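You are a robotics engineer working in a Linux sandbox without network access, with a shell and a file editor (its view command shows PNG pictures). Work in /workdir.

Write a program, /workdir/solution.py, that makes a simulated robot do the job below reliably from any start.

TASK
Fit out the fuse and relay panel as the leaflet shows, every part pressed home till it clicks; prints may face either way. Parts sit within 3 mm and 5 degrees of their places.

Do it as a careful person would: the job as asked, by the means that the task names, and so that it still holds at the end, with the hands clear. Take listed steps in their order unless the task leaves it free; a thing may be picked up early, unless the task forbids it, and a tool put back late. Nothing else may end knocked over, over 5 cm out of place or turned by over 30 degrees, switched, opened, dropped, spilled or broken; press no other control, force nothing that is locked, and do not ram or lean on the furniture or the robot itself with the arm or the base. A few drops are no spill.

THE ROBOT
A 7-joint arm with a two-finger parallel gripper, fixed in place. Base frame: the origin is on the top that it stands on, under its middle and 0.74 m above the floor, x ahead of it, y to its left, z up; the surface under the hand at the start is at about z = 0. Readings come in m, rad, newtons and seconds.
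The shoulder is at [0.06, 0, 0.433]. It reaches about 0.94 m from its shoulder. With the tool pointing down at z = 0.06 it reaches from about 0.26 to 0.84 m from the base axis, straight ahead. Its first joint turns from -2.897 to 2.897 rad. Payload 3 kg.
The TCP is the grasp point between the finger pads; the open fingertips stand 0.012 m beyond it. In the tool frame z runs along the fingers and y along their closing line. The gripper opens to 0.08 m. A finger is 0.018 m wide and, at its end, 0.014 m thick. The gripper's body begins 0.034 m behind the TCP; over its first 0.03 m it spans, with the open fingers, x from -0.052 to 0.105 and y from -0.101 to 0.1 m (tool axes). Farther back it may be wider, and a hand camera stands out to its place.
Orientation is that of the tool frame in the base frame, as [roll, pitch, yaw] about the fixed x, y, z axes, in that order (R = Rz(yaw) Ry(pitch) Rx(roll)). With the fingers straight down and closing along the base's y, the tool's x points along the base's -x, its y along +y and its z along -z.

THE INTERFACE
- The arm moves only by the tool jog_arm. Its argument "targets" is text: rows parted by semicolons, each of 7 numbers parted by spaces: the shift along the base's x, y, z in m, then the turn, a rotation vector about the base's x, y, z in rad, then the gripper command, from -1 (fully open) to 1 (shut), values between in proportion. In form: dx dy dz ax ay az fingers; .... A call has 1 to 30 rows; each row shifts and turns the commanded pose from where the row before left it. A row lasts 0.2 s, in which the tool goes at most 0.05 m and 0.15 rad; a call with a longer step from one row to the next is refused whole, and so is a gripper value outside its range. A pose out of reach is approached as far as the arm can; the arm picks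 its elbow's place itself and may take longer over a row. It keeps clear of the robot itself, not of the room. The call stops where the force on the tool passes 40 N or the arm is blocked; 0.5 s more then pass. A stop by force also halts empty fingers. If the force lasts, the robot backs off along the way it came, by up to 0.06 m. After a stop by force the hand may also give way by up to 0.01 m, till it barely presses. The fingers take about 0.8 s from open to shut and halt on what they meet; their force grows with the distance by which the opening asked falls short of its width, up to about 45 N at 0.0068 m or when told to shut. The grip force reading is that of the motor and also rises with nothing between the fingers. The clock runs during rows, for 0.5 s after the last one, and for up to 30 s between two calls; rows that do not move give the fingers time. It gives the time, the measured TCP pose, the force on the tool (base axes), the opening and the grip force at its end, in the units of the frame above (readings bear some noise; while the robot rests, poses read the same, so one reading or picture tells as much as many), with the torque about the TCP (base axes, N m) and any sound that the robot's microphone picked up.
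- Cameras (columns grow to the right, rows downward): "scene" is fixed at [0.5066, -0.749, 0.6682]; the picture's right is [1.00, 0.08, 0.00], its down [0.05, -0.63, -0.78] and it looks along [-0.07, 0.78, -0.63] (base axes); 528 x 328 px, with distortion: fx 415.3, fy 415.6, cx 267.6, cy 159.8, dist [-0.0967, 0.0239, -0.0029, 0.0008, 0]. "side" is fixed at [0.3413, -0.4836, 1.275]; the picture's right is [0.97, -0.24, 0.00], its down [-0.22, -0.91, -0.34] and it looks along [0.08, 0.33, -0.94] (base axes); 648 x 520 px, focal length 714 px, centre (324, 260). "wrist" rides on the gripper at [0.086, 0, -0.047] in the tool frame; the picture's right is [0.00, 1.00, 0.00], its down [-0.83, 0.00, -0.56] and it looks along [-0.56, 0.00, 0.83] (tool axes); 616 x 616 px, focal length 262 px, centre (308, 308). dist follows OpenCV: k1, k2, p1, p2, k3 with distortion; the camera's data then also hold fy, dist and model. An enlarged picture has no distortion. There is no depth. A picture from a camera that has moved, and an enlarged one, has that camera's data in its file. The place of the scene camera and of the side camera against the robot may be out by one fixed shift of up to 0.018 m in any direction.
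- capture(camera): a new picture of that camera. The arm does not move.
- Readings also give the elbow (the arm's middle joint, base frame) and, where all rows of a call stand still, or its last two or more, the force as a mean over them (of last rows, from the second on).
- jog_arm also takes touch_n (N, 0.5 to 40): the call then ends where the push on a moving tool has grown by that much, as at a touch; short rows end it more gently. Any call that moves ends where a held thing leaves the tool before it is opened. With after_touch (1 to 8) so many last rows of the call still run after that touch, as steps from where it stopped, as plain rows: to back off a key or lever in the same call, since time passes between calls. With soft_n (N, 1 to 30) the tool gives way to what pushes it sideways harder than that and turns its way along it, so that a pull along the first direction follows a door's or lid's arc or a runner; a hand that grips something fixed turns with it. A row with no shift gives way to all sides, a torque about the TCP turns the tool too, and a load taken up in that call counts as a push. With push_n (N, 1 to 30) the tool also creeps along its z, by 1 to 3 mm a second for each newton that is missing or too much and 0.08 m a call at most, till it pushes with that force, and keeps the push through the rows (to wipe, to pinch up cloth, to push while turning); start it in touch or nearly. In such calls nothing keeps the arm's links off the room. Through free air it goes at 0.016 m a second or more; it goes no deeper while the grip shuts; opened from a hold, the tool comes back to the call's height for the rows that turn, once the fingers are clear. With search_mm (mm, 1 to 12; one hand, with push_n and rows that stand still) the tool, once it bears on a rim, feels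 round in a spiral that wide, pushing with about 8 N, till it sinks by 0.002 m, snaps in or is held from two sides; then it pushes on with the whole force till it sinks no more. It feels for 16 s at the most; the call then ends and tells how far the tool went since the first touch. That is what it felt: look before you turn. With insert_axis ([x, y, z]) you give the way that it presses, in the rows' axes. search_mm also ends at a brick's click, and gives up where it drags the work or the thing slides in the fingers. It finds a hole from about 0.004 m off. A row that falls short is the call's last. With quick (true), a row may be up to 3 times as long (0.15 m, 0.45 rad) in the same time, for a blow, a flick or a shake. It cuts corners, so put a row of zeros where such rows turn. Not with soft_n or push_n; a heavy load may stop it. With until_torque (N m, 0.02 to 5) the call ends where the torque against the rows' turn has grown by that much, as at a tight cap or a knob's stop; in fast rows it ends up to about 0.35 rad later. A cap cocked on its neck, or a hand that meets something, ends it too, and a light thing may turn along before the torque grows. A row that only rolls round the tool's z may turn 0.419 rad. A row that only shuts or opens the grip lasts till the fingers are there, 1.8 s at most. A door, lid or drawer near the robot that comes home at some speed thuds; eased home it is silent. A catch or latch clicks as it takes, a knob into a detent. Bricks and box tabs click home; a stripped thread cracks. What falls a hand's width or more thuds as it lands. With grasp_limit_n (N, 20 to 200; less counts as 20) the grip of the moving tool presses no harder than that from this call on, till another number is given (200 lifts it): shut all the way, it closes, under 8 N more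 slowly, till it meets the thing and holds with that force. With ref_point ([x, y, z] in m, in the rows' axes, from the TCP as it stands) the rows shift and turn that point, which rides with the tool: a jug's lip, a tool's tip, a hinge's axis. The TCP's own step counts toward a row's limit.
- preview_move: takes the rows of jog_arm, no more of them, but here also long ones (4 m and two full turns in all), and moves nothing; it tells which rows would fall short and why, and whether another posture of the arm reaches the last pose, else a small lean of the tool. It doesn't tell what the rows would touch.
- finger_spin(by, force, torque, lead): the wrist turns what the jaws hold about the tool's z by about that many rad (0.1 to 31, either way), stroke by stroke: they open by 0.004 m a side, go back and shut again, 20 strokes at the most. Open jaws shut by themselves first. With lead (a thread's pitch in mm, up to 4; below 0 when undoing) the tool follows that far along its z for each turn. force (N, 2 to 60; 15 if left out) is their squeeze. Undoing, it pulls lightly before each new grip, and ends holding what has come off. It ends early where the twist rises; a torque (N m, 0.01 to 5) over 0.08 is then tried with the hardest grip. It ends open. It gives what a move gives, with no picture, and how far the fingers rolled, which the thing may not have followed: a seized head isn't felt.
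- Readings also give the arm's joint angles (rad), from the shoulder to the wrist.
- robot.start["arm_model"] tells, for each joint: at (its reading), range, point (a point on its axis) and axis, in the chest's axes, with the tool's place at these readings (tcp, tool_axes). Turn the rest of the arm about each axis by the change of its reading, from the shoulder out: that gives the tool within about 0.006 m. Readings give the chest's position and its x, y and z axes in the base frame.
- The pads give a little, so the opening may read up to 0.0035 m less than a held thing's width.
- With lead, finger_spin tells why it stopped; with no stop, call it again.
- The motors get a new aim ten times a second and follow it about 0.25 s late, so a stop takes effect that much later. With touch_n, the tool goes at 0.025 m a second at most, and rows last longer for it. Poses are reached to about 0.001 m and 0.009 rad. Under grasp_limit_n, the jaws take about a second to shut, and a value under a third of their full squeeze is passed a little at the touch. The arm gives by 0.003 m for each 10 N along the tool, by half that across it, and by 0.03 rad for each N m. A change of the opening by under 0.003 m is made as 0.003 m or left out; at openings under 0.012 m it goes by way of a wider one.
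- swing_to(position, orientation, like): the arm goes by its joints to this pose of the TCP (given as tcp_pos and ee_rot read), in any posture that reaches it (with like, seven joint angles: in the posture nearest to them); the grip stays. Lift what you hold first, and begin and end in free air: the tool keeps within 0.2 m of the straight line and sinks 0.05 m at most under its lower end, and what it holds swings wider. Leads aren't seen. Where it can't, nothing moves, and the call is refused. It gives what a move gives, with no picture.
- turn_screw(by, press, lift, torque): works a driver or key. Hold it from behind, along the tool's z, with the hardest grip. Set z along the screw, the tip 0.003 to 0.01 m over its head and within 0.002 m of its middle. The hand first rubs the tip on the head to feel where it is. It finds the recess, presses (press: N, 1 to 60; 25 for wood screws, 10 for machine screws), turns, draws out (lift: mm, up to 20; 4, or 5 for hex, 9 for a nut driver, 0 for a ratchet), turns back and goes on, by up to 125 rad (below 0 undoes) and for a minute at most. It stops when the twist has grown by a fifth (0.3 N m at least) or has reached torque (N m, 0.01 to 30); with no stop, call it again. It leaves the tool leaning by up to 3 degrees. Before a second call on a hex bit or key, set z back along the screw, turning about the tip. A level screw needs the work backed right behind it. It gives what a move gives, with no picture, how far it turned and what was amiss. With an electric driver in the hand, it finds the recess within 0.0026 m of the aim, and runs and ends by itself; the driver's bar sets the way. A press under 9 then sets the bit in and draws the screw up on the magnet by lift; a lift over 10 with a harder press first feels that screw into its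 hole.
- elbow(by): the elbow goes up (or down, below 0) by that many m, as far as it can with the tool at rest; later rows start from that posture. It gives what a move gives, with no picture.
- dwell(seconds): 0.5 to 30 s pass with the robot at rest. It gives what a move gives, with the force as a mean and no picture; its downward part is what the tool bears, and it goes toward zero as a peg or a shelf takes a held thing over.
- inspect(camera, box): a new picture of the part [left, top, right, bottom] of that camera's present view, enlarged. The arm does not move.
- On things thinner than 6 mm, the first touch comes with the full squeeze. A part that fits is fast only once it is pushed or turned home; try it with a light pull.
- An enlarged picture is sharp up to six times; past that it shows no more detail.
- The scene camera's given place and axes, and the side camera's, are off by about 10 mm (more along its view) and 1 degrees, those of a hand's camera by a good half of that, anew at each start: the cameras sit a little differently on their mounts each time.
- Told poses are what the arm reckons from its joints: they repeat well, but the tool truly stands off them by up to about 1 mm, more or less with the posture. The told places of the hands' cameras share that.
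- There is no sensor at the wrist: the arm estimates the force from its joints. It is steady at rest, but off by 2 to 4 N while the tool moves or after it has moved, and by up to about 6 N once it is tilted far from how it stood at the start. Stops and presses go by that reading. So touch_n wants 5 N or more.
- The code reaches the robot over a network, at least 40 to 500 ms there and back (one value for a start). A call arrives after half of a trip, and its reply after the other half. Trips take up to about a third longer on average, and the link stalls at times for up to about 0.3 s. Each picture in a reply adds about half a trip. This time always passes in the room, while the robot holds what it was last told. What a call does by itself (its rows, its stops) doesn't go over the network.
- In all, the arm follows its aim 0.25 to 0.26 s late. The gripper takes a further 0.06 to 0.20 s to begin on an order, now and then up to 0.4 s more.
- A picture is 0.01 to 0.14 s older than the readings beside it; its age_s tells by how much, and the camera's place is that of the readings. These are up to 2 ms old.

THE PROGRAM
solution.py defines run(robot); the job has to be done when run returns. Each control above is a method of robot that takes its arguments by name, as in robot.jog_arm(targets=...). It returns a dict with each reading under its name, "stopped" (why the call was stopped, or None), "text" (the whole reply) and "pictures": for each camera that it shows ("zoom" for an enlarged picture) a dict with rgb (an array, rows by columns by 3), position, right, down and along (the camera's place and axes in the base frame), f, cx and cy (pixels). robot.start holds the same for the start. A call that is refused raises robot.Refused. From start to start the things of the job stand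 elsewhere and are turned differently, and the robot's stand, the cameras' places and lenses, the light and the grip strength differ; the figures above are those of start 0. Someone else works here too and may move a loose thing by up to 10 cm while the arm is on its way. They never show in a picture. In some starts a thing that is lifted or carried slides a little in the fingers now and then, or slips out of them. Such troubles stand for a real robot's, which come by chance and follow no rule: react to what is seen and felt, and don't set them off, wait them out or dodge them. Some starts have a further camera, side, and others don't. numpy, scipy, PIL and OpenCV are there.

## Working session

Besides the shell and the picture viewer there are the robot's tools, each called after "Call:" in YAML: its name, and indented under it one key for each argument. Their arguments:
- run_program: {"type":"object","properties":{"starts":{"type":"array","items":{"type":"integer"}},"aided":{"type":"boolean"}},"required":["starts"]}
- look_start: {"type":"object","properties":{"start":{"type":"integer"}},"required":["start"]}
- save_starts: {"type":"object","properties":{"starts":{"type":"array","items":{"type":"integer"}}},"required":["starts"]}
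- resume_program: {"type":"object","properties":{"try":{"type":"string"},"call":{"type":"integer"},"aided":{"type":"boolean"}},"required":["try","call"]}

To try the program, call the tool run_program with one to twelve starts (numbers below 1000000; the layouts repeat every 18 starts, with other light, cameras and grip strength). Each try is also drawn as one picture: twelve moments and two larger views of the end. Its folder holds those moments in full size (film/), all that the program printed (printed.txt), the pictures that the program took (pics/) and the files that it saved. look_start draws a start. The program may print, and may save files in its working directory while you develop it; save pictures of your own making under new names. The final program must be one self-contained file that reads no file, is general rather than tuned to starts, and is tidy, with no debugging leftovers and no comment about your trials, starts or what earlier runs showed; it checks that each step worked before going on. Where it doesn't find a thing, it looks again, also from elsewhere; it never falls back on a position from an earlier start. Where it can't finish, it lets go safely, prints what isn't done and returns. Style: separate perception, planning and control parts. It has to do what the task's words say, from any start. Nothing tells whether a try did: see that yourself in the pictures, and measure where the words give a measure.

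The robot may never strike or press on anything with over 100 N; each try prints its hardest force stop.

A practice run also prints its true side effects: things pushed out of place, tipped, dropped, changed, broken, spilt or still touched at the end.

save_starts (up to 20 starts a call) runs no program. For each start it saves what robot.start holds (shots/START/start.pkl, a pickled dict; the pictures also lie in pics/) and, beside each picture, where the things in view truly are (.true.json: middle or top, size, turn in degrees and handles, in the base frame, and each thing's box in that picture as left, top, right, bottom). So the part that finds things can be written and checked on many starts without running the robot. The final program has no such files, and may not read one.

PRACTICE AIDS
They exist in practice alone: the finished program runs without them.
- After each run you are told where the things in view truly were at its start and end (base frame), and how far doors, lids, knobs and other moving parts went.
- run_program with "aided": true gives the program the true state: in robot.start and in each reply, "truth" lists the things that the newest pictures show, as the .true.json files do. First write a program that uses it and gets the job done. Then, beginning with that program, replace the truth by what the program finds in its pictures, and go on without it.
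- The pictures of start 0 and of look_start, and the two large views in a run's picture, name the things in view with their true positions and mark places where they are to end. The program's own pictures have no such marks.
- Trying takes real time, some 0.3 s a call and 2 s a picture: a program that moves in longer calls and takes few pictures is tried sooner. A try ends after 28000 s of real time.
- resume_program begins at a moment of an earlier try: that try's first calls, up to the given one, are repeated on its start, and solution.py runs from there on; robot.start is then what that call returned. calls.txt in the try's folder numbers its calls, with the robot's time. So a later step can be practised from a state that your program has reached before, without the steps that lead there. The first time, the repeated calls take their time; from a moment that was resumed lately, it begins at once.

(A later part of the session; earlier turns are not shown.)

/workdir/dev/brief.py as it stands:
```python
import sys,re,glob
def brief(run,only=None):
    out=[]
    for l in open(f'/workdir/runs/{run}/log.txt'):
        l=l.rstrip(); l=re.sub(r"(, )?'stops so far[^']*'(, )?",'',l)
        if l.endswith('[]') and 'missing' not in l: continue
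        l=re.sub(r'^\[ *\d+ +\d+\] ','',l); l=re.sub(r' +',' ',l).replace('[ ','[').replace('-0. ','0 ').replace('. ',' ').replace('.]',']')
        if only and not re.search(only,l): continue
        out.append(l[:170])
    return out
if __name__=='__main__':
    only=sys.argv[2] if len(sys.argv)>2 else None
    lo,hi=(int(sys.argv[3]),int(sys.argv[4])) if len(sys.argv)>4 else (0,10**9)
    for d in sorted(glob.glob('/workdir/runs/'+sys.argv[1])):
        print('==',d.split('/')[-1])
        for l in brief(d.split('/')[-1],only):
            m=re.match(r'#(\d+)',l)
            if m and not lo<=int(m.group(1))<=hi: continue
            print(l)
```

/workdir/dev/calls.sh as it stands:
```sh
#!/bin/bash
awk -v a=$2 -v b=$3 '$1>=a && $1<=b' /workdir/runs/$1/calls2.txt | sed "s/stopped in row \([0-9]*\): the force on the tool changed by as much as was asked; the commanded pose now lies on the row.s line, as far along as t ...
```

```bash
cd /workdir; grep -E 'stock|DOUBT|TROUBLE|DONE|examine 10.*True' runs/037_start95/log.txt | cut -c1-135 | sed -n 3,90p | awk '{print}' | cut -c1-125
```

```text
[1514  129] #125 examine 10 A fuse True 0.72 [ -98.5 -129.6    2.3] [0.   1.   0.04] err [ 0.1 -0.1 -0.3] tilt 88/87
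[1562  130] #147 examine 10 A fuse True 0.73 [ 100.3 -200.     2.3] [-0.    1.    0.04] err [-0.1 -0.6 -0.3] tilt 88/87
[1581  131] #156  travel TROUBLE a swing was stopped
[1672  154] #204 stock 2 missing [] off ['10 A fuse']
[1823  183] #277 stock 2 missing [] off ['10 A fuse']
[2010  218] #371 stock 2 missing [] off ['10 A fuse']
[2077  223] #398 examine 10 A fuse True 0.35 [528.6 280.8  21.9] [-0.2  -0.47 -0.86] err [155.8 926.7 754.1] tilt 149/180
[2085  231] #398  make_ready TROUBLE there is no room to take the 10 A fuse
[2103  233] #406 examine 10 A fuse True 0.32 [535.6 282.2  22.1] [ 0.06 -0.31  0.95] err [161.5 930.5 748.4] tilt 19/180
[2112  242] #406  make_ready TROUBLE there is no room to take the 10 A fuse
[2129  244] #414 examine 10 A fuse True 0.37 [527.9 281.8  21.7] [ 0.13 -0.55  0.83] err [153.4 930.8 748.5] tilt 34/180
[2138  252] #414  make_ready TROUBLE there is no room to take the 10 A fuse
[2138  252] #414 DOUBT 10 A fuse
[2217  275] #453 stock 2 missing [] off ['10 A fuse']
[2284  279] #488 examine 10 A fuse True 0.31 [524.9 280.3  24.2] [-0.25 -0.59 -0.76] err [152.4 925.8 756.2] tilt 140/180
[2292  287] #488  make_ready TROUBLE there is no room to take the 10 A fuse
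[2310  289] #496 examine 10 A fuse True 0.34 [526.3 281.1  22.4] [ 0.15 -0.57  0.81] err [151.8 930.2 749.3] tilt 36/180
[2319  296] #496  make_ready TROUBLE there is no room to take the 10 A fuse
[2339  298] #504 examine 10 A fuse True 0.34 [529.5 281.6  19.4] [ 0.03 -0.38  0.93] err [155.4 930.1 745.8] tilt 22/180
[2347  305] #504  make_ready TROUBLE there is no room to take the 10 A fuse
[2364  307] #512 examine 10 A fuse True 0.35 [533.8 280.9  26.3] [-0.12 -0.22 -0.97] err [160.6 927.6 759. ] tilt 166/180
[2371  314] #512  make_ready TROUBLE there is no room to take the 10 A fuse
[2371  314] #512 DOUBT 10 A fuse
[2453  336] #551 stock 2 missing [] off ['10 A fuse']
[2521  341] #591 examine 10 A fuse True 0.46 [528.8 279.   33.7] [-0.21  0.19 -0.96] err [155.6 927.1 766.3] tilt 163/180
[2529  347] #591  make_ready TROUBLE there is no room to take the 10 A fuse
[2552  349] #599 examine 10 A fuse True 0.30 [521.  278.   32.5] [ 0.02  0.08 -1.  ] err [147.2 925.6 765.2] tilt 175/180
[2557  354] #599  make_ready TROUBLE there is no room to take the 10 A fuse
[2579  356] #608 examine 10 A fuse True 0.32 [520.8 278.1  32.7] [-0.02  0.11 -0.99] err [147.2 925.7 765.4] tilt 174/180
[2585  362] #608  make_ready TROUBLE there is no room to take the 10 A fuse
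[2608  364] #617 examine 10 A fuse True 0.30 [520.5 278.   33. ] [-0.   0.1 -1. ] err [146.8 925.6 765.7] tilt 174/180
[2613  369] #617  make_ready TROUBLE there is no room to take the 10 A fuse
[2613  369] #617 DOUBT 10 A fuse
[2688  393] #656 stock 2 missing [] off ['10 A fuse']
[2786  400] #704 examine 10 A fuse True 0.28 [520.9 278.   32.8] [-0.    0.1  -0.99] err [147.2 925.7 765.5] tilt 174/180
[2790  405] #704  make_ready TROUBLE there is no room to take the 10 A fuse
[2876  430] #752 stock 2 missing [] off ['10 A fuse', '7.5 A fuse']
[3031  459] #828 stock 2 missing [] off ['10 A fuse']
[3200  497] #930 stock 2 missing [] off ['10 A fuse']
[3329  533] #988 stock 2 missing [] off ['10 A fuse']
[3513  573] #1088 stock 2 missing [] off ['10 A fuse']
[3545  576] #1097 examine 10 A fuse True 0.25 [538.9 283.7  20.1] [-0.01 -0.3   0.96] err [165.1 932.  746.4] tilt 17/180
[3553  584] #1097  make_ready TROUBLE there is no room to take the 10 A fuse
[3685  588] #1157 DONE 5 A fuse
[3711  589] #1175  travel TROUBLE a swing was stopped
[3809  615] #1222 stock 2 missing [] off ['10 A fuse']
[3968  618] #1276 DONE 15 A fuse
[4101  622] #1329 DONE 7.5 A fuse
[4227  625] #1379 DONE 30 A fuse
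[4265  627] #1395  take TROUBLE the starter relay slipped
[4365  653] #1442 stock 2 missing [] off ['10 A fuse']
[4493  657] #1492 DONE starter relay
[4701  663] #1569 DONE lamp relay
[4792  665] #1600 DONE flasher unit
[4918  669] #1651 DONE ignition unit
[5060  673] #1709 DONE diode block
[5198  677] #1762 DONE test port bung
[5305  695] #1809 stock 2 missing [] off ['10 A fuse']
[5497  719] #1887 stock 2 missing [] off ['10 A fuse']
[5744  747] #1989 stock 2 missing [] off ['10 A fuse']
[5938  770] #2072 stock 2 missing [] off ['10 A fuse']
[6155  796] #2173 stock 2 missing [] off ['10 A fuse']
[6178  798] #2178 examine 10 A fuse True 0.36 [533.5 281.5  19.9] [-0.41 -0.3  -0.86] err [161.3 928.2 752.2] tilt 150/180
[6187  807] #2178  make_ready TROUBLE there is no room to take the 10 A fuse
[6213  810] #2187 examine 10 A fuse True 0.34 [528.5 280.9  21.5] [-0.17 -0.46 -0.87] err [155.7 926.9 753.8] tilt 150/180
[6222  818] #2187  make_ready TROUBLE there is no room to take the 10 A fuse
[6245  821] #2195 examine 10 A fuse True 0.36 [521.5 278.4  31.6] [ 0.    0.11 -0.99] err [147.8 926.1 764.3] tilt 173/180
[6251  827] #2195  make_ready TROUBLE there is no room to take the 10 A fuse
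[6251  827] #2195 DOUBT 10 A fuse
[6340  844] #2234 stock 2 missing [] off ['10 A fuse']
[6465  853] #2287 examine 10 A fuse True 0.31 [520.7 278.   32.5] [ 0.01  0.08 -1.  ] err [147.  925.6 765.2] tilt 175/180
[6472  860] #2287  make_ready TROUBLE there is no room to take the 10 A fuse
[6497  862] #2296 examine 10 A fuse True 0.30 [520.6 277.9  33.1] [-0.02  0.11 -0.99] err [147.  925.6 765.8] tilt 173/180
[6505  870] #2296  make_ready TROUBLE there is no room to take the 10 A fuse
[6529  872] #2305 examine 10 A fuse True 0.28 [521.2 278.3  32.1] [ 0.01  0.13 -0.99] err [147.5 926.  764.8] tilt 173/180
[6536  879] #2305  make_ready TROUBLE there is no room to take the 10 A fuse
[6560  882] #2314 examine 10 A fuse True 0.30 [520.8 277.9  32.9] [-0.01  0.1  -0.99] err [147.1 925.6 765.6] tilt 174/180
[6568  889] #2314  make_ready TROUBLE there is no room to take the 10 A fuse
[6568  889] #2314 DOUBT 10 A fuse
[6645  906] #2353 stock 2 missing [] off ['10 A fuse']
[6700  912] #2387 examine 10 A fuse True 0.30 [520.7 278.3  32.2] [-0.02  0.1  -0.99] err [147.1 926.  764.9] tilt 174/180
[6707  919] #2387  make_ready TROUBLE there is no room to take the 10 A fuse
[6723  921] #2396 examine 10 A fuse True 0.32 [521.  278.   32.4] [ 0.    0.06 -1.  ] err [147.3 925.6 765.1] tilt 177/180
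[6730  928] #2396  make_ready TROUBLE there is no room to take the 10 A fuse
[6748  930] #2405 examine 10 A fuse True 0.29 [521.1 278.1  32.2] [ 0.    0.07 -1.  ] err [147.4 925.6 764.9] tilt 176/180
[6754  936] #2405  make_ready TROUBLE there is no room to take the 10 A fuse
[6773  939] #2414 examine 10 A fuse True 0.31 [520.6 278.   33. ] [-0.    0.07 -1.  ] err [146.9 925.5 765.7] tilt 176/180
[6779  945] #2414  make_ready TROUBLE there is no room to take the 10 A fuse
```

```bash
cd /workdir; python3 dev/brief.py '037_start103' '.' 935 1070 | cut -c1-150; bash dev/calls.sh 037_start103 964 973 400 | sed 's/ q \[[^]]*\]//' | cut -c1-200
```

```text
== 037_start103
#937 set down [150 -120 8.5]
#945 examine test port bung True 0.65 [150.2 -120.9 8.5] [0 1 -0] err [0.6 -1 0.7] tilt 90/90
#945 take test port bung FIT cost 2.7 lean 50->40 closing [1 0 -0] [0 6.9 15.8]
#951 sight 0.61 [-0.3 -0.2 0 ] -0.2
#952 down 0.3 [-0.9 0.5 0.7 0 0 -0.2]
#954 took 14.1 of 17.0
#958 panel [0.3 0 -0.1 0 0 0 ]
#960 held False [0 -3.6 -1.9] [-0.5 0.1 0 ] err [0.3 -0.8 2.5] tilt 0/1
#962 jog_arm ['the tool went since the first touch: [0.0033, -0.0027, -0.001]', 'stopped in row 1: it sank and bears again, or is held from two sides;
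#963 enter [0 -0.7 1.4] F14 S[-4.4 0.1 0.6] F2 [-4.9 0.1 0 ] F11
#966 push [-6 -0.8 2.7] F19 [-6.3 -0.9 2.5] F22 [-6.6 -1.3 1.9] F24 [-0.2 -6.2 24.1]
#973 press TROUBLE the test port bung did not go home
#973 press -5.3 F2
#981 examine test port bung False 0.04 [79.3 -20.1 37.6] [0 0 1] err [-59.2 38 29.8] tilt 0/90
#1018 stock 2 missing [] off []
#1025 examine test port bung True 0.63 [138.8 -58.3 8.5] [0 1 -0] err [0.2 -0.3 0.7] tilt 90/90
#1025 take test port bung move cost 2.1 lean 0->0 closing [1 0 0] [0 6.5 -1.7]
#1029 sight 0.68 [-0.1 0.4 0 ] 0.0
#1030 down 0.0 [0.7 0.2 -1.2 0.1 0.1 0 ]
#1032 took 14.4 of 17.0
#1038 set down [150 -200 8.5]
#1045 examine test port bung True 0.61 [149.2 -200.5 8.5] [0 1 0] err [0.5 -0.5 0.7] tilt 90/90
#1045 take test port bung FIT cost 2.7 lean 50->40 closing [1 0 0] [0 6.9 15.8]
#1050 sight 0.61 [-0.5 0.3 0 ] -0.0
#1051 down 0.2 [-1.1 0.9 0.5 0.1 0.1 0 ]
#1053 took 14.4 of 17.0
#1057 panel [0.1 0.1 -0.4 0 -0.1 0 ]
#1059 held False [-0.4 -2.7 1.3] [0.1 -0.1 0.2] err [-0.5 -1.2 -0.4] tilt 0/0
#1060 enter [-0.2 -0.8 0.4] F8
#1062 push [-0.4 -0.9 2.2] F12 [-0.2 -0.6 -1.2] F10c [-0.7 -1 9.5]
#1069 DONE test port bung
#1069 press -0.9 F11c
end 1070 429884
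964 1733.0 {'0 0 0 0 0 0 1.000000 x4', 'touch_n': 30} [0.4909, 0.3035, 0.0539] [3.14, 0.698, -0.522] F [-1.3, -3.2, 19.0] w 0.0154 35.9 0 []
965 1734.4 {'0 0 0 0 0 0 1.000000 x3', 'touch_n': 30} [0.4912, 0.3034, 0.0537] [3.14, 0.698, -0.522] F [-0.8, -4.5, 21.5] w 0.0154 36.3 0 []
966 1735.7 {'0 0 0 0 0 0 1.000000 x3', 'touch_n': 30} [0.4917, 0.3036, 0.0531] [3.14, 0.696, -0.522] F [-0.2, -6.2, 24.1] w 0.0154 35.8 0 []
967 1738.2 {'0 0 0 0 0 0 0.475000 x1', 'grasp_limit_n': 200} [0.4922, 0.3031, 0.0539] [3.138, 0.696, -0.524] F [0.8, 0.0, 0.1] w 0.0214 0.1 0 []
968 1740.6 {'0 0 0.005000 0 0 0 0.475000 x8'} [0.485, 0.306, 0.16] [3.137, 0.695, -0.524] F [-0.3, 1.8, -1.2] w 0.0214 0.1 0 []
969 1742.0 {'0 0 0 0 0 0 1.000000 x1', 'grasp_limit_n': 200} [0.4853, 0.3061, 0.1603] [3.138, 0.696, -0.524] F [-0.3, 1.2, -0.6] w 0.0 24.8 0 []
970 1743.8 swing_to {} [0.4792, 0.309, 0.172] [3.141, -0.002, 0.003] F [-1.0, -0.8, 0.8] w 0.0 25.1 [0.64, 0.39, 0.0, 2.32, 0.0, 0.43, -2.51] []
971 1745.6 {'0 0 -0.016300 0 0 0 1.000000 x5'} [0.4803, 0.3091, 0.0907] [3.141, -0.002, 0.002] F [-0.3, -1.0, 2.6] w 0.0 24.1 0 []
972 1750.2 {'0 0 -0.004000 0 0 0 1.000000 x19', 'touch_n': 36} [0.479, 0.309, 0.0552] [3.141, -0.002, 0.002] F [-0.1, -1.9, 2.3] w 0.0 24.9 0 []
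973 1752.5 {'0 0 0.005000 0 0 0 1.000000 x8'} [0.4787, 0.3089, 0.1724] [3.141, -0.002, 0.002] F [-1.4, 0.2, 0.6] w 0.0 24.4 0 []
```

```bash
cd /workdir/dev; wc -l src/*.py; cat src/75_looking.py
```

```text
    15 src/00_head.py
   154 src/10_geometry.py
    88 src/15_shape.py
   108 src/20_kit.py
   159 src/30_view.py
   120 src/32_scene.py
   281 src/34_fit.py
   168 src/36_survey.py
    75 src/40_bench.py
   178 src/50_arm.py
    42 src/55_views.py
   351 src/60_holds.py
   112 src/70_driver.py
   247 src/75_looking.py
   264 src/80_handling.py
    27 src/90_job.py
  2389 total
# ======================================================================================
# Control: getting about and looking
# ======================================================================================

UNEXPLORED = Boxes.spanning((200, 1300, -1300, 1300, 0, 285), (0, 200, 280, 1300, 0, 285),
                            (0, 200, -1300, -220, 0, 285))
NEAR, FAR = (0.26, 0, -0.26), (0.5, 0.25, 0, -0.25, -0.5)


class Scout:
    """Takes the hand round the bench and keeps the knowledge of it up to date."""

    def __init__(self, driver, arm):
        self.driver, self.arm = driver, arm
        self.bench = Bench(spot_panel([View(picture) for picture in driver.reply['pictures'].values()]))
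        self.load = Boxes()
        self.options, self.scores, self.blanks = {}, {}, {kind: [] for kind in KIT}

    def hand(self):
        return PALM + fingers(self.driver.opening) + self.load

    def travel(self, goal, joints, obstacles):
        """Goes to a posture in short swings, none of which ends with the wrist straight.

        A leg that the arm will not swing is followed with the tool.
        """
        driver, arm = self.driver, self.arm
        routes = (arm.route(driver.joints, joints, self.hand(), obstacles, margin) for margin in (0.025, 0.02, 0.015))
        stops = next(filter(None, routes), None)
        if stops is None:
            arm.refused.append(joints)
            raise Trouble('there is no clear way')
        for stop, tool in zip(stops, [*arm.tools(stops)[:-1], goal]):
            for step in steps_between(driver.joints, stop, 1.0)[:-1]:
                if not straight_wrist(step):
                    driver.swing(arm.tools(step)[0], step)
            if not driver.swing(tool, stop):
                between = arm.tools(steps_between(driver.joints, stop, 0.15))[:-1]
                if not driver.follow(*[(one, 0.025) for one in (*between, tool)]):
                    arm.refused.append(joints)
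                    raise Trouble('the arm did not get through')

    def visit(self, place, toward, distance, obstacles, roll=None, blockers=Boxes()):
        """Brings the camera to look at a place; tells whether it got there."""
        blockers = self.bench.screens() + blockers
        goals, costs = lookouts(place, unit(toward), distance, self.driver.mount.true(), blockers, roll)
        for _ in range(3):
            choice = best_posture(self.arm, goals, costs, self.hand(), obstacles, self.driver.joints)
            if choice is None:
                break
            try:
                self.travel(*choice, obstacles)
                return True
            except Trouble:
                costs = costs + 3 * (norm(goals[:, :3] - choice[0][:3], axis=(1, 2)) < 1)
        return False

    def mask(self, views, boxes=Boxes(), margin=0.003):
        for view in views:
            view.hide((fingers(view.opening) + PALM[:2]).grown(margin).at(view.tool) + boxes)

    def survey(self):
        """Finds the panel, the leaflet, the boards and the parts."""
        driver, bench = self.driver, self.bench
        driver.glide(pose(Z * max(0.36 - driver.tool[2, 3], 0)) @ driver.aim)
        self.orient_panel()
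        wide, tiles = self.sweep(NEAR, -0.16, Z, bench.room() + STAND + UNEXPLORED)
        self.place_leaflet(wide, 0.02)
        self.calibrate()
        self.place_leaflet(wide, 0.003)
        self.take_stock(tiles, NEAR)

    def orient_panel(self):
        """Tells the panel's front from its back by its labels, looking again until they show."""
        driver, bench = self.driver, self.bench
        for roll in (None, 0, np.pi / 2, -np.pi / 2):
            if self.visit(bench.place(0, 0), Z, 0.43, STAND + UNEXPLORED, roll):
                yaws = np.concatenate([np.arange(-8, 9, 2), np.arange(172, 189, 2)]) * DEG
                panel, score = align_labels(driver.zoom(bench.place(0, 0), 0.17), bench.panel, 0.05, yaws)
                if score > 0.42:
                    bench.panel = panel
                    return
                bench.panel = spot_panel([driver.look()])
        raise Trouble('the panel was not found')

    def sweep(self, columns, front, toward, obstacles):
        """Wide pictures from over the bench, along its back and its front, and enlarged ones that tile it."""
        wide, tiles = [], []
        for x, y in [(x, 0.06) for x in columns] + [(x, front) for x in columns[::-1]]:
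            if self.visit(self.bench.place(x, y), toward, 0.42, obstacles):
                wide.append(self.driver.look())
                for dx, dy in itertools.product((-0.1, 0.1), repeat=2):
                    tiles.append(self.driver.zoom(self.bench.place(x + dx, y + dy), 0.125))
        if len(wide) < 3:
            raise Trouble('the bench could not be looked over')
        return wide, tiles

    def place_leaflet(self, wide, margin):
        bench = self.bench
        self.mask(wide, STAND.grown(margin), margin)
        bench.table = table_tone(wide, bench.panel)
        bench.leaflet = find_leaflet(wide, bench.panel, bench.table)

    def calibrate(self):
        """Looks at the panel's labels from all sides to learn how the camera sits on the hand."""
        bench = self.bench
        middle_of_deck = bench.place(0, -0.015, DECK)
        low_things = Boxes.spanning((-550, 550, -350, 350, 0, 50)).at(bench.panel)
        obstacles = bench.room() + STAND + bench.screens().grown(0.02)[len(STAND):] + low_things
        inward = heading(self.arm.shoulder - middle_of_deck)
        views = []
        for twist in (0, 0.7, -0.7):
            for x, y, distance, roll in ((0, 0, 0.19, 0), (0.6, -0.2, 0.2, 1.6), (0, -0.65, 0.3, 1.0),
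                                         (0, -0.1, 0.33, -0.5), (-0.6, -0.2, 0.2, -1.6), (0, -0.6, 0.18, -2.5)):
                toward = bench.panel[:3, :3] @ [x, y, 1]
                if self.visit(middle_of_deck, toward, distance, obstacles, inward + roll + twist):
                    views.append(self.driver.zoom(middle_of_deck, 0.11))
            panel, misfit = calibrate(views, bench.panel, self.driver.mount)
            if misfit < 0.2 * MM:
                bench.panel = panel
                return
        raise Trouble('the camera could not be calibrated')

    def take_stock(self, tiles, columns, lost=None):
        """Finds the boards, and the poses that each loose part may have.

        Faint parts are also sought right by the panel, and a lost one on top of the panel and of other parts.
        """
        bench = self.bench
        screens, fitted = bench.screens().grown(0.003), bench.cleared().loose().grown(MM)
        self.mask(tiles, screens + fitted + PANEL.at(bench.panel).grown(-2 * MM))
        bench.boards = find_boards(tiles, bench.panel, bench.table)

        def search(kind, zone, halves, under=Boxes()):
            solid = bench.fixtures() + under
            self.options[kind] += candidates(kind, bench.table, tiles, zone, halves, solid, bench.credence)

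        self.options = {kind: [] for kind in bench.missing()}
        for kind in self.options:
            search(kind, bench.panel @ pose(-Y * 0.055), (max(columns) + 0.19, 0.375))
        found = self.choose()
        faint = [kind for kind in self.options if kind not in found or found[kind][0] < 0.3]
        self.mask(tiles, screens + fitted)
        for kind in faint:
            search(kind, bench.panel, (0.125, 0.075))
        if lost in faint:
            search(lost, raised(bench.panel, DECK), (0.125, 0.075))
            self.mask(tiles, screens)
            for perch in bench.perches(lost):
                search(lost, *perch)
        self.choose()

    def choose(self):
        """Takes the loose parts to lie at the likeliest of their poses, other than where they were sought in vain."""
        found = assign({kind: [(score, frame) for score, frame in ranked(fits)
                               if all(norm(middle(kind.shape, frame) - blank) > 0.012 for blank in self.blanks[kind])]
                        for kind, fits in self.options.items()})
        self.bench.parts = {**self.bench.cleared().parts, **{kind: frame for kind, (_, frame) in found.items()}}
        return found

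    def find(self, kind):
        """Makes sure where a part lies, and looks the bench over again if it is not where it was."""
        bench = self.bench
        if self.examine(kind, kind.faintest):
            return
        front, outward = Z - 0.35 * bench.panel[:3, 1], Z + 0.35 * unit(bench.place(0, 0) * [1, 1, 0])
        for columns, toward, care in ((NEAR, Z, 1.3), (NEAR, front, 1.15), (FAR, Z, 1.15),
                                      (NEAR, outward, 1), (FAR, front, 0.8)):
            if care <= 1:
                self.blanks[kind].clear()
            if self.seek(kind, columns, toward, care * kind.faintest):
                return
        raise Trouble(f'the {kind.name} was not found')

    def seek(self, kind, columns, toward, bar):
        """Looks the bench over, and examines the likeliest places of a part until its score at one passes a bar."""
        bench = self.bench
        self.driver.grip(0.08)
        self.take_stock(self.sweep(columns, -0.22, toward, bench.obstacles())[1], columns, kind)
        for _ in range(3):
            if self.examine(kind, bar):
                return True
            if kind in bench.parts:
                self.blanks[kind].append(middle(kind.shape, bench.parts[kind]))
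                self.choose()
        return False

    def doubt(self, kind):
        """Looks the bench over for something that is more like a part than what has passed for it."""
        frame = self.bench.parts[kind]
        self.blanks[kind] = [middle(kind.shape, frame)]
        if not self.seek(kind, NEAR, Z, 1.15 * self.scores[kind]):
            self.blanks[kind] = []
            self.choose()
            self.bench.parts[kind] = frame

    def examine(self, kind, bar):
        """Looks at a part closely from three sides, and from three more if unsure; tells whether it passes a bar."""
        bench, shape, frame = self.bench, kind.shape, self.bench.parts.get(kind)
        if frame is None:
            return False
        views, others = [], bench.fixtures() + bench.loose(kind)
        blockers = (others + bench.screens()).grown(-MM)
        for sides in (((0.45, -0.35), (-0.45, -0.35), (0, 0.05)), ((0.5, 0.15), (0, -0.6), (-0.5, 0.15))):
            place = middle(shape, frame)
            for x, y in sides:
                if self.visit(place, bench.panel[:3, :3] @ [x, y, 1], 0.22, bench.obstacles(), blockers=others):
                    views.append(self.driver.zoom(place, 0.042 + 0.45 * shape.size.max()))
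            self.mask(views)
            floor = bench.floor_under(kind, place)
            score, frame = pinpoint(kind, bench.table, views, frame, floor, blockers, bench.credence)
            sure = score > 1.4 * kind.faintest and norm(middle(shape, frame) - place) < 0.025
            if sure or score < 0.6 * kind.faintest:
                break
        if score < bar:
            return False
        self.scores[kind] = score
        bench.parts[kind] = settled(kind, bench.table, views, (score, frame), floor + np.array([0, 0.008]), blockers)
        return True

    def sight(self, kind):
        """The small level move that takes a part from where it is thought to lie to where the camera sees it."""
        bench, shape, frame = self.bench, kind.shape, self.bench.parts[kind]
        view = self.driver.zoom(middle(shape, frame), 0.012 + 0.6 * shape.size.max())
        self.mask([view], margin=MM)
        blockers = (bench.fixtures() + bench.loose(kind)).grown(-MM)
        score, seen = refit(kind, bench.table, [view], frame, blockers, (3 * MM, 1.5 * MM, 1.2 * MM))
        shift, spin = difference(seen @ pose(shape.middle), frame @ pose(shape.middle))
        if score < 0.5 * kind.faintest or norm(shift) > 3 * MM:
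            raise Miss(f'the {kind.name} is not where it was')
        place = middle(shape, frame)
        return pose(place + shift * [1, 1, 0]) @ turn(Z * spin[2]) @ pose(-place)

    def has_slid(self, kind, local):
        """Whether the part in the hand is seen to sit otherwise than it was taken."""
        size = kind.shape.size.max()
        view = self.driver.zoom(middle(kind.shape, self.driver.tool @ inv(local)), 0.015 + 0.6 * size)
        self.mask([view], margin=0.3 * MM)
        shift, spin = slide_in_hand(kind, self.bench.table, view, local)
        return abs(shift[2]) > 1.2 * MM + 0.04 * size or norm(spin) > 16 * DEG

    def sight_panel(self):
        """The small move that takes the panel from where it is thought to stand to where the camera sees it."""
        bench = self.bench
        view = self.driver.zoom(bench.place(0, -0.015, DECK), 0.11)
        panel = sight_panel(view, bench.panel, bench.fixtures() + bench.cleared().loose() + self.hand().at(view.tool))
        return np.eye(4) if panel is None else panel @ inv(bench.panel)
```

```bash
cd /workdir/dev; cat src/50_arm.py; cat src/90_job.py
```

```text
# ======================================================================================
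# Planning: the arm
# ======================================================================================

PALM = (Boxes.spanning((-21, 21, -102, 102, -60, -34), (-33, 33, -104, 104, -108, -42),
                       (-52, -20, -40, 40, -100, -45))
        + Boxes.spanning((-15, 15, -18, 18, -14, 14)).at(pose((0.091, 0, -0.0635)) @ turn(-Y * 34 * DEG))
        + Boxes.spanning((20, 85, -10, 10, -105, -62)))
STAND = Boxes.spanning((-200, 149, -135, 218, 66, 104), (-130, 110, -90, 150, 0, 66),
                       (-100, 105, -100, 100, 100, 240), (-20, 137, -75, 75, 100, 400),
                       (-190, -130, 140, 200, 100, 1100))


def fingers(opening, shut_to=None):
    """The fingers at an opening, or all that they sweep as they close to shut_to."""
    outer, inner = opening / 2 / MM, (opening if shut_to is None else shut_to) / 2 / MM
    steps = ((9, 14.3, -6, 12), (9, 18.5, -13, -6), (10, 23, -20, -13), (11, 31, -34, -20))
    return Boxes.spanning(*[(-half, half, side * inner, side * (outer + thick), z0, z1)
                            for side in (-1, 1) for half, thick, z0, z1 in steps])


def steps_between(start, goal, spacing):
    """Postures on the straight way from one to another, up to and with the last."""
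    return np.linspace(start, goal, int(np.abs(goal - start).max() / spacing) + 2)[1:]


def straight_wrist(joints):
    return abs(joints[5]) < 0.13


def way_through(start, goal, lures, clear):
    """Postures that lead from one to another by clear legs; or None. Trees grow from both ends toward the lures."""
    trees = [[start]], [[goal]]
    for n, lure in enumerate(lures):
        own, other = trees[n % 2], trees[1 - n % 2]
        branch = min(own, key=lambda path: norm(path[-1] - lure))
        tip = branch[-1] + (lure - branch[-1]) * min(0.7 / norm(lure - branch[-1]), 1)
        if not straight_wrist(tip) and clear(branch[-1], tip):
            own.append(branch + [tip])
            rest = min(other, key=lambda path: norm(path[-1] - tip))
            if clear(tip, rest[-1]):
                return (own[-1] + rest[::-1])[::1 - 2 * (n % 2)]
    return None


def shortened(path, clear):
    """The postures after the first that a path cannot do without."""
    if len(path) == 1:
        return []
    onward = next(n for n in range(len(path) - 1, 0, -1) if n == 1 or clear(path[0], path[n]))
    return [path[onward]] + shortened(path[onward:], clear)


class Arm:
    """Kinematics of the arm, from the model that the robot gives of itself."""

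    def __init__(self, start):
        model = start['arm_model']
        chest = pose(start['chest position'], np.transpose(start['chest axes']))
        self.rest = np.array(model['at'])
        self.low, self.high = np.array(model['range']).T
        self.points = apply(chest, np.array(model['point']))
        self.axes = unit(np.array(model['axis']) @ chest[:3, :3].T)
        self.tool = chest @ pose(model['tcp'], Rotation.from_matrix(np.transpose(model['tool_axes'])).as_matrix())
        self.cross = np.cross(np.eye(3), self.axes[:, None])
        self.shoulder, self.refused = self.points[1], []
        elbow, wrist, flange = self.points[[3, 5, 6]]
        upper, bend, fore, side, along = self.axes[2:]
        head = flange - along * ((flange - wrist) @ along)
        balls = [(2, self.shoulder + upper * 0.23, 0.065),
                 (2, elbow - bend * 0.05, 0.066), (3, elbow + bend * 0.05, 0.066),
                 (4, wrist - fore * 0.30, 0.06), (4, wrist - fore * 0.23, 0.06),
                 (4, wrist - fore * 0.17 + side * 0.045, 0.05), (4, wrist - fore * 0.12 + side * 0.08, 0.04),
                 (4, wrist - fore * 0.06 + side * 0.085, 0.045), (4, wrist + side * 0.07, 0.062),
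                 (5, wrist, 0.06), (5, head - along * 0.035, 0.06), (5, head + along * 0.02, 0.058),
                 (6, head + along * 0.075, 0.058)]
        self.ball_links, self.ball_centres, self.ball_radii = map(np.array, zip(*balls))

    def links(self, joints):
        """How each link has moved since the rest posture, for a stack of postures."""
        angle = (joints - self.rest)[..., None, None]
        spin = np.eye(3) + np.sin(angle) * self.cross + (1 - np.cos(angle)) * (self.cross @ self.cross)
        moves = pose(self.points - np.einsum('njab,jb->nja', spin, self.points), spin)
        for j in range(1, 7):
            moves[:, j] = moves[:, j - 1] @ moves[:, j]
        return moves

    def tools(self, joints):
        return self.links(np.atleast_2d(joints))[:, 6] @ self.tool

    def jacobians(self, joints):
        """The tool's poses, and how they change with the joints (turns weighted by a lever)."""
        moves = self.links(joints)
        tools = moves[:, 6] @ self.tool
        axes = np.einsum('njab,jb->nja', moves[..., :3, :3], self.axes)
        points = np.einsum('njab,jb->nja', moves[..., :3, :3], self.points) + moves[..., :3, 3]
        rows = np.concatenate([np.cross(axes, tools[:, None, :3, 3] - points), 0.25 * axes], axis=2)
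        return tools, np.swapaxes(rows, 1, 2)

    def solve(self, goals, seeds, steps=12, swivel=None):
        """Postures near the seeds that put the tool at the goals, and which of them do."""
        joints = np.array(seeds, float)
        for step in range(steps + 1):
            tools, jacobian = self.jacobians(joints)
            shift, spin = difference(goals, tools)
            error = np.concatenate([shift, 0.25 * spin], axis=1)
            if step == steps:
                break
            damping = 2e-5 + 0.1 * np.sum(error ** 2, axis=1)[:, None, None]
            wish = np.zeros_like(joints)
            if swivel is not None and step < steps - 6:
                wish[:, 2] = 0.3 * (swivel - joints[:, 2])
                wish += np.maximum(self.low + 0.35 - joints, 0) - np.maximum(joints - self.high + 0.35, 0)
                error -= np.einsum('nij,nj->ni', jacobian, wish)
            square = jacobian @ np.swapaxes(jacobian, 1, 2) + damping * np.eye(6)
            change = wish + np.einsum('nij,ni->nj', jacobian, np.linalg.solve(square, error[..., None])[..., 0])
            change *= 0.5 / np.maximum(np.abs(change).max(axis=1, keepdims=True), 0.5)
            joints = np.clip(joints + change, self.low + 0.04, self.high - 0.04)
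        return joints, norm(error, axis=1) < 0.0005

    def postures(self, goals):
        """Several elbow-up postures for each goal: the goal's index and the joints."""
        starts = ((0, 0, 0.5), (0.5, -1.3, 0.8), (-0.5, 1.3, 0.8), (0.3, 2.2, 0.7), (-0.3, -2.2, 0.7))
        index = np.repeat(np.arange(len(goals)), len(starts))
        wrists = goals[index, :3, 3] - 0.2 * goals[index, :3, 2] - self.shoulder
        reach = np.clip(norm(wrists[:, :2], axis=1), 0.3, 0.75)
        seeds = np.zeros((len(index), 7))
        seeds[:, [2, 4, 5]] = np.tile(starts, (len(goals), 1))
        seeds[:, 1], seeds[:, 3] = 2.4 * reach - 0.7, 3.7 - 3.2 * reach
        seeds[:, 0] = heading(wrists) - seeds[:, 2] * np.cos(seeds[:, 1])
        left = np.swapaxes(self.tools(seeds)[:, :3, :3], 1, 2) @ goals[index, :3, :3]
        middle = (self.low[6] + self.high[6]) / 2
        roll = np.arctan2(left[:, 1, 0] - left[:, 0, 1], left[:, 0, 0] + left[:, 1, 1])
        seeds[:, 6] = middle + wrapped(roll - middle)
        joints, reached = self.solve(goals[index], seeds, steps=26, swivel=seeds[:, 2].copy())
        return index[reached], joints[reached]

    def strain(self, joints):
        """How ill a posture is suited to fine moves, or how like one that the arm did not take."""
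        slack = np.minimum(joints - self.low, self.high - joints)
        weakest = np.linalg.svd(self.jacobians(joints)[1], compute_uv=False)[:, -1]
        return (np.sum(np.maximum(0.35 - slack, 0) ** 2, axis=1) * 30 + 0.4 * joints[:, 2] ** 2
                + 0.08 * joints[:, 4] ** 2 + np.maximum(0.07 - weakest, 0) * 30
                + sum(3 * np.exp(-norm(joints - other, axis=1) / 0.6) for other in self.refused))

    def clearance(self, joints, obstacles):
        """The least gap between the obstacles and the links."""
        moves = self.links(joints)[:, self.ball_links]
        centres = np.einsum('nkab,kb->nka', moves[..., :3, :3], self.ball_centres) + moves[..., :3, 3]
        return (obstacles.distances(centres).min(axis=2) - self.ball_radii).min(axis=1)

    def route(self, start, goal, hand, obstacles, margin, stray):
        """Postures that lead clear of the obstacles to the goal, which is the last of them; or None.

        On the way the tool keeps within the distance stray of the straight line.
        """
        def gaps(joints):
            return np.minimum(self.clearance(joints, obstacles), obstacles.clearance(hand, self.tools(joints)))

        def clear(a, b):
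            joints = steps_between(a, b, 0.04)
            tools = self.tools(joints)[:, :3, 3]
            wanted = [gap - 0.003 + 0.15 * norm(tools - end, axis=1) for gap, end in zip(end_gaps, ends)]
            return (np.all(norm(off_line(tools, *ends), axis=1) < stray)
                    and np.all(gaps(joints) >= np.minimum(np.minimum(*wanted), margin)))

        end_gaps, ends = gaps(np.array([start, goal])), self.tools([start, goal])[:, :3, 3]
        if clear(start, goal):
            return [goal]
        chance, spreads = np.random.default_rng(0), np.linspace(0.2, 1, 1200)[:, None]
        lures = start + chance.uniform(0, 1, spreads.shape) * (goal - start)
        lures = np.clip(lures + chance.normal(0, spreads, lures.shape), self.low + 0.1, self.high - 0.1)
        tools = self.tools(lures)
        away = off_line(tools[:, :3, 3], *ends)
        excess = np.maximum(norm(away, axis=1, keepdims=True) - 0.7 * stray, 0)
        lures, _ = self.solve(pose(-unit(away) * excess) @ tools, lures, steps=5)
        path = way_through(start, goal, lures[gaps(lures) >= margin], clear)
        return path and shortened(path, clear)
# ======================================================================================
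# The job
# ======================================================================================

def fit_out(fitter):
    """Works through the leaflet, and once more for what was left out; the cover stays off while a fuse is missing."""
    fitter.scout.survey()
    for kind in KIT + KIT:
        missing = fitter.bench.missing()
        if kind not in missing or kind.shape is COVER and missing[0].shape is FUSE:
            continue
        try:
            fitter.install(kind)
        except (Trouble, ValueError, LookupError) as trouble:
            print(f'The {kind.name} is left out for now: {trouble}.')
            fitter.stand_clear()


def run(robot):
    fitter = Fitter(robot)
    try:
        fit_out(fitter)
    except (Trouble, ValueError, LookupError, robot.Refused) as trouble:
        print(f'The work had to stop: {trouble}.')
    fitter.stand_clear()
    missing = [kind.name for kind in fitter.bench.missing()]
    print('Not fitted: ' + ', '.join(missing) + '.' if missing else 'Every part is pressed home.')
```

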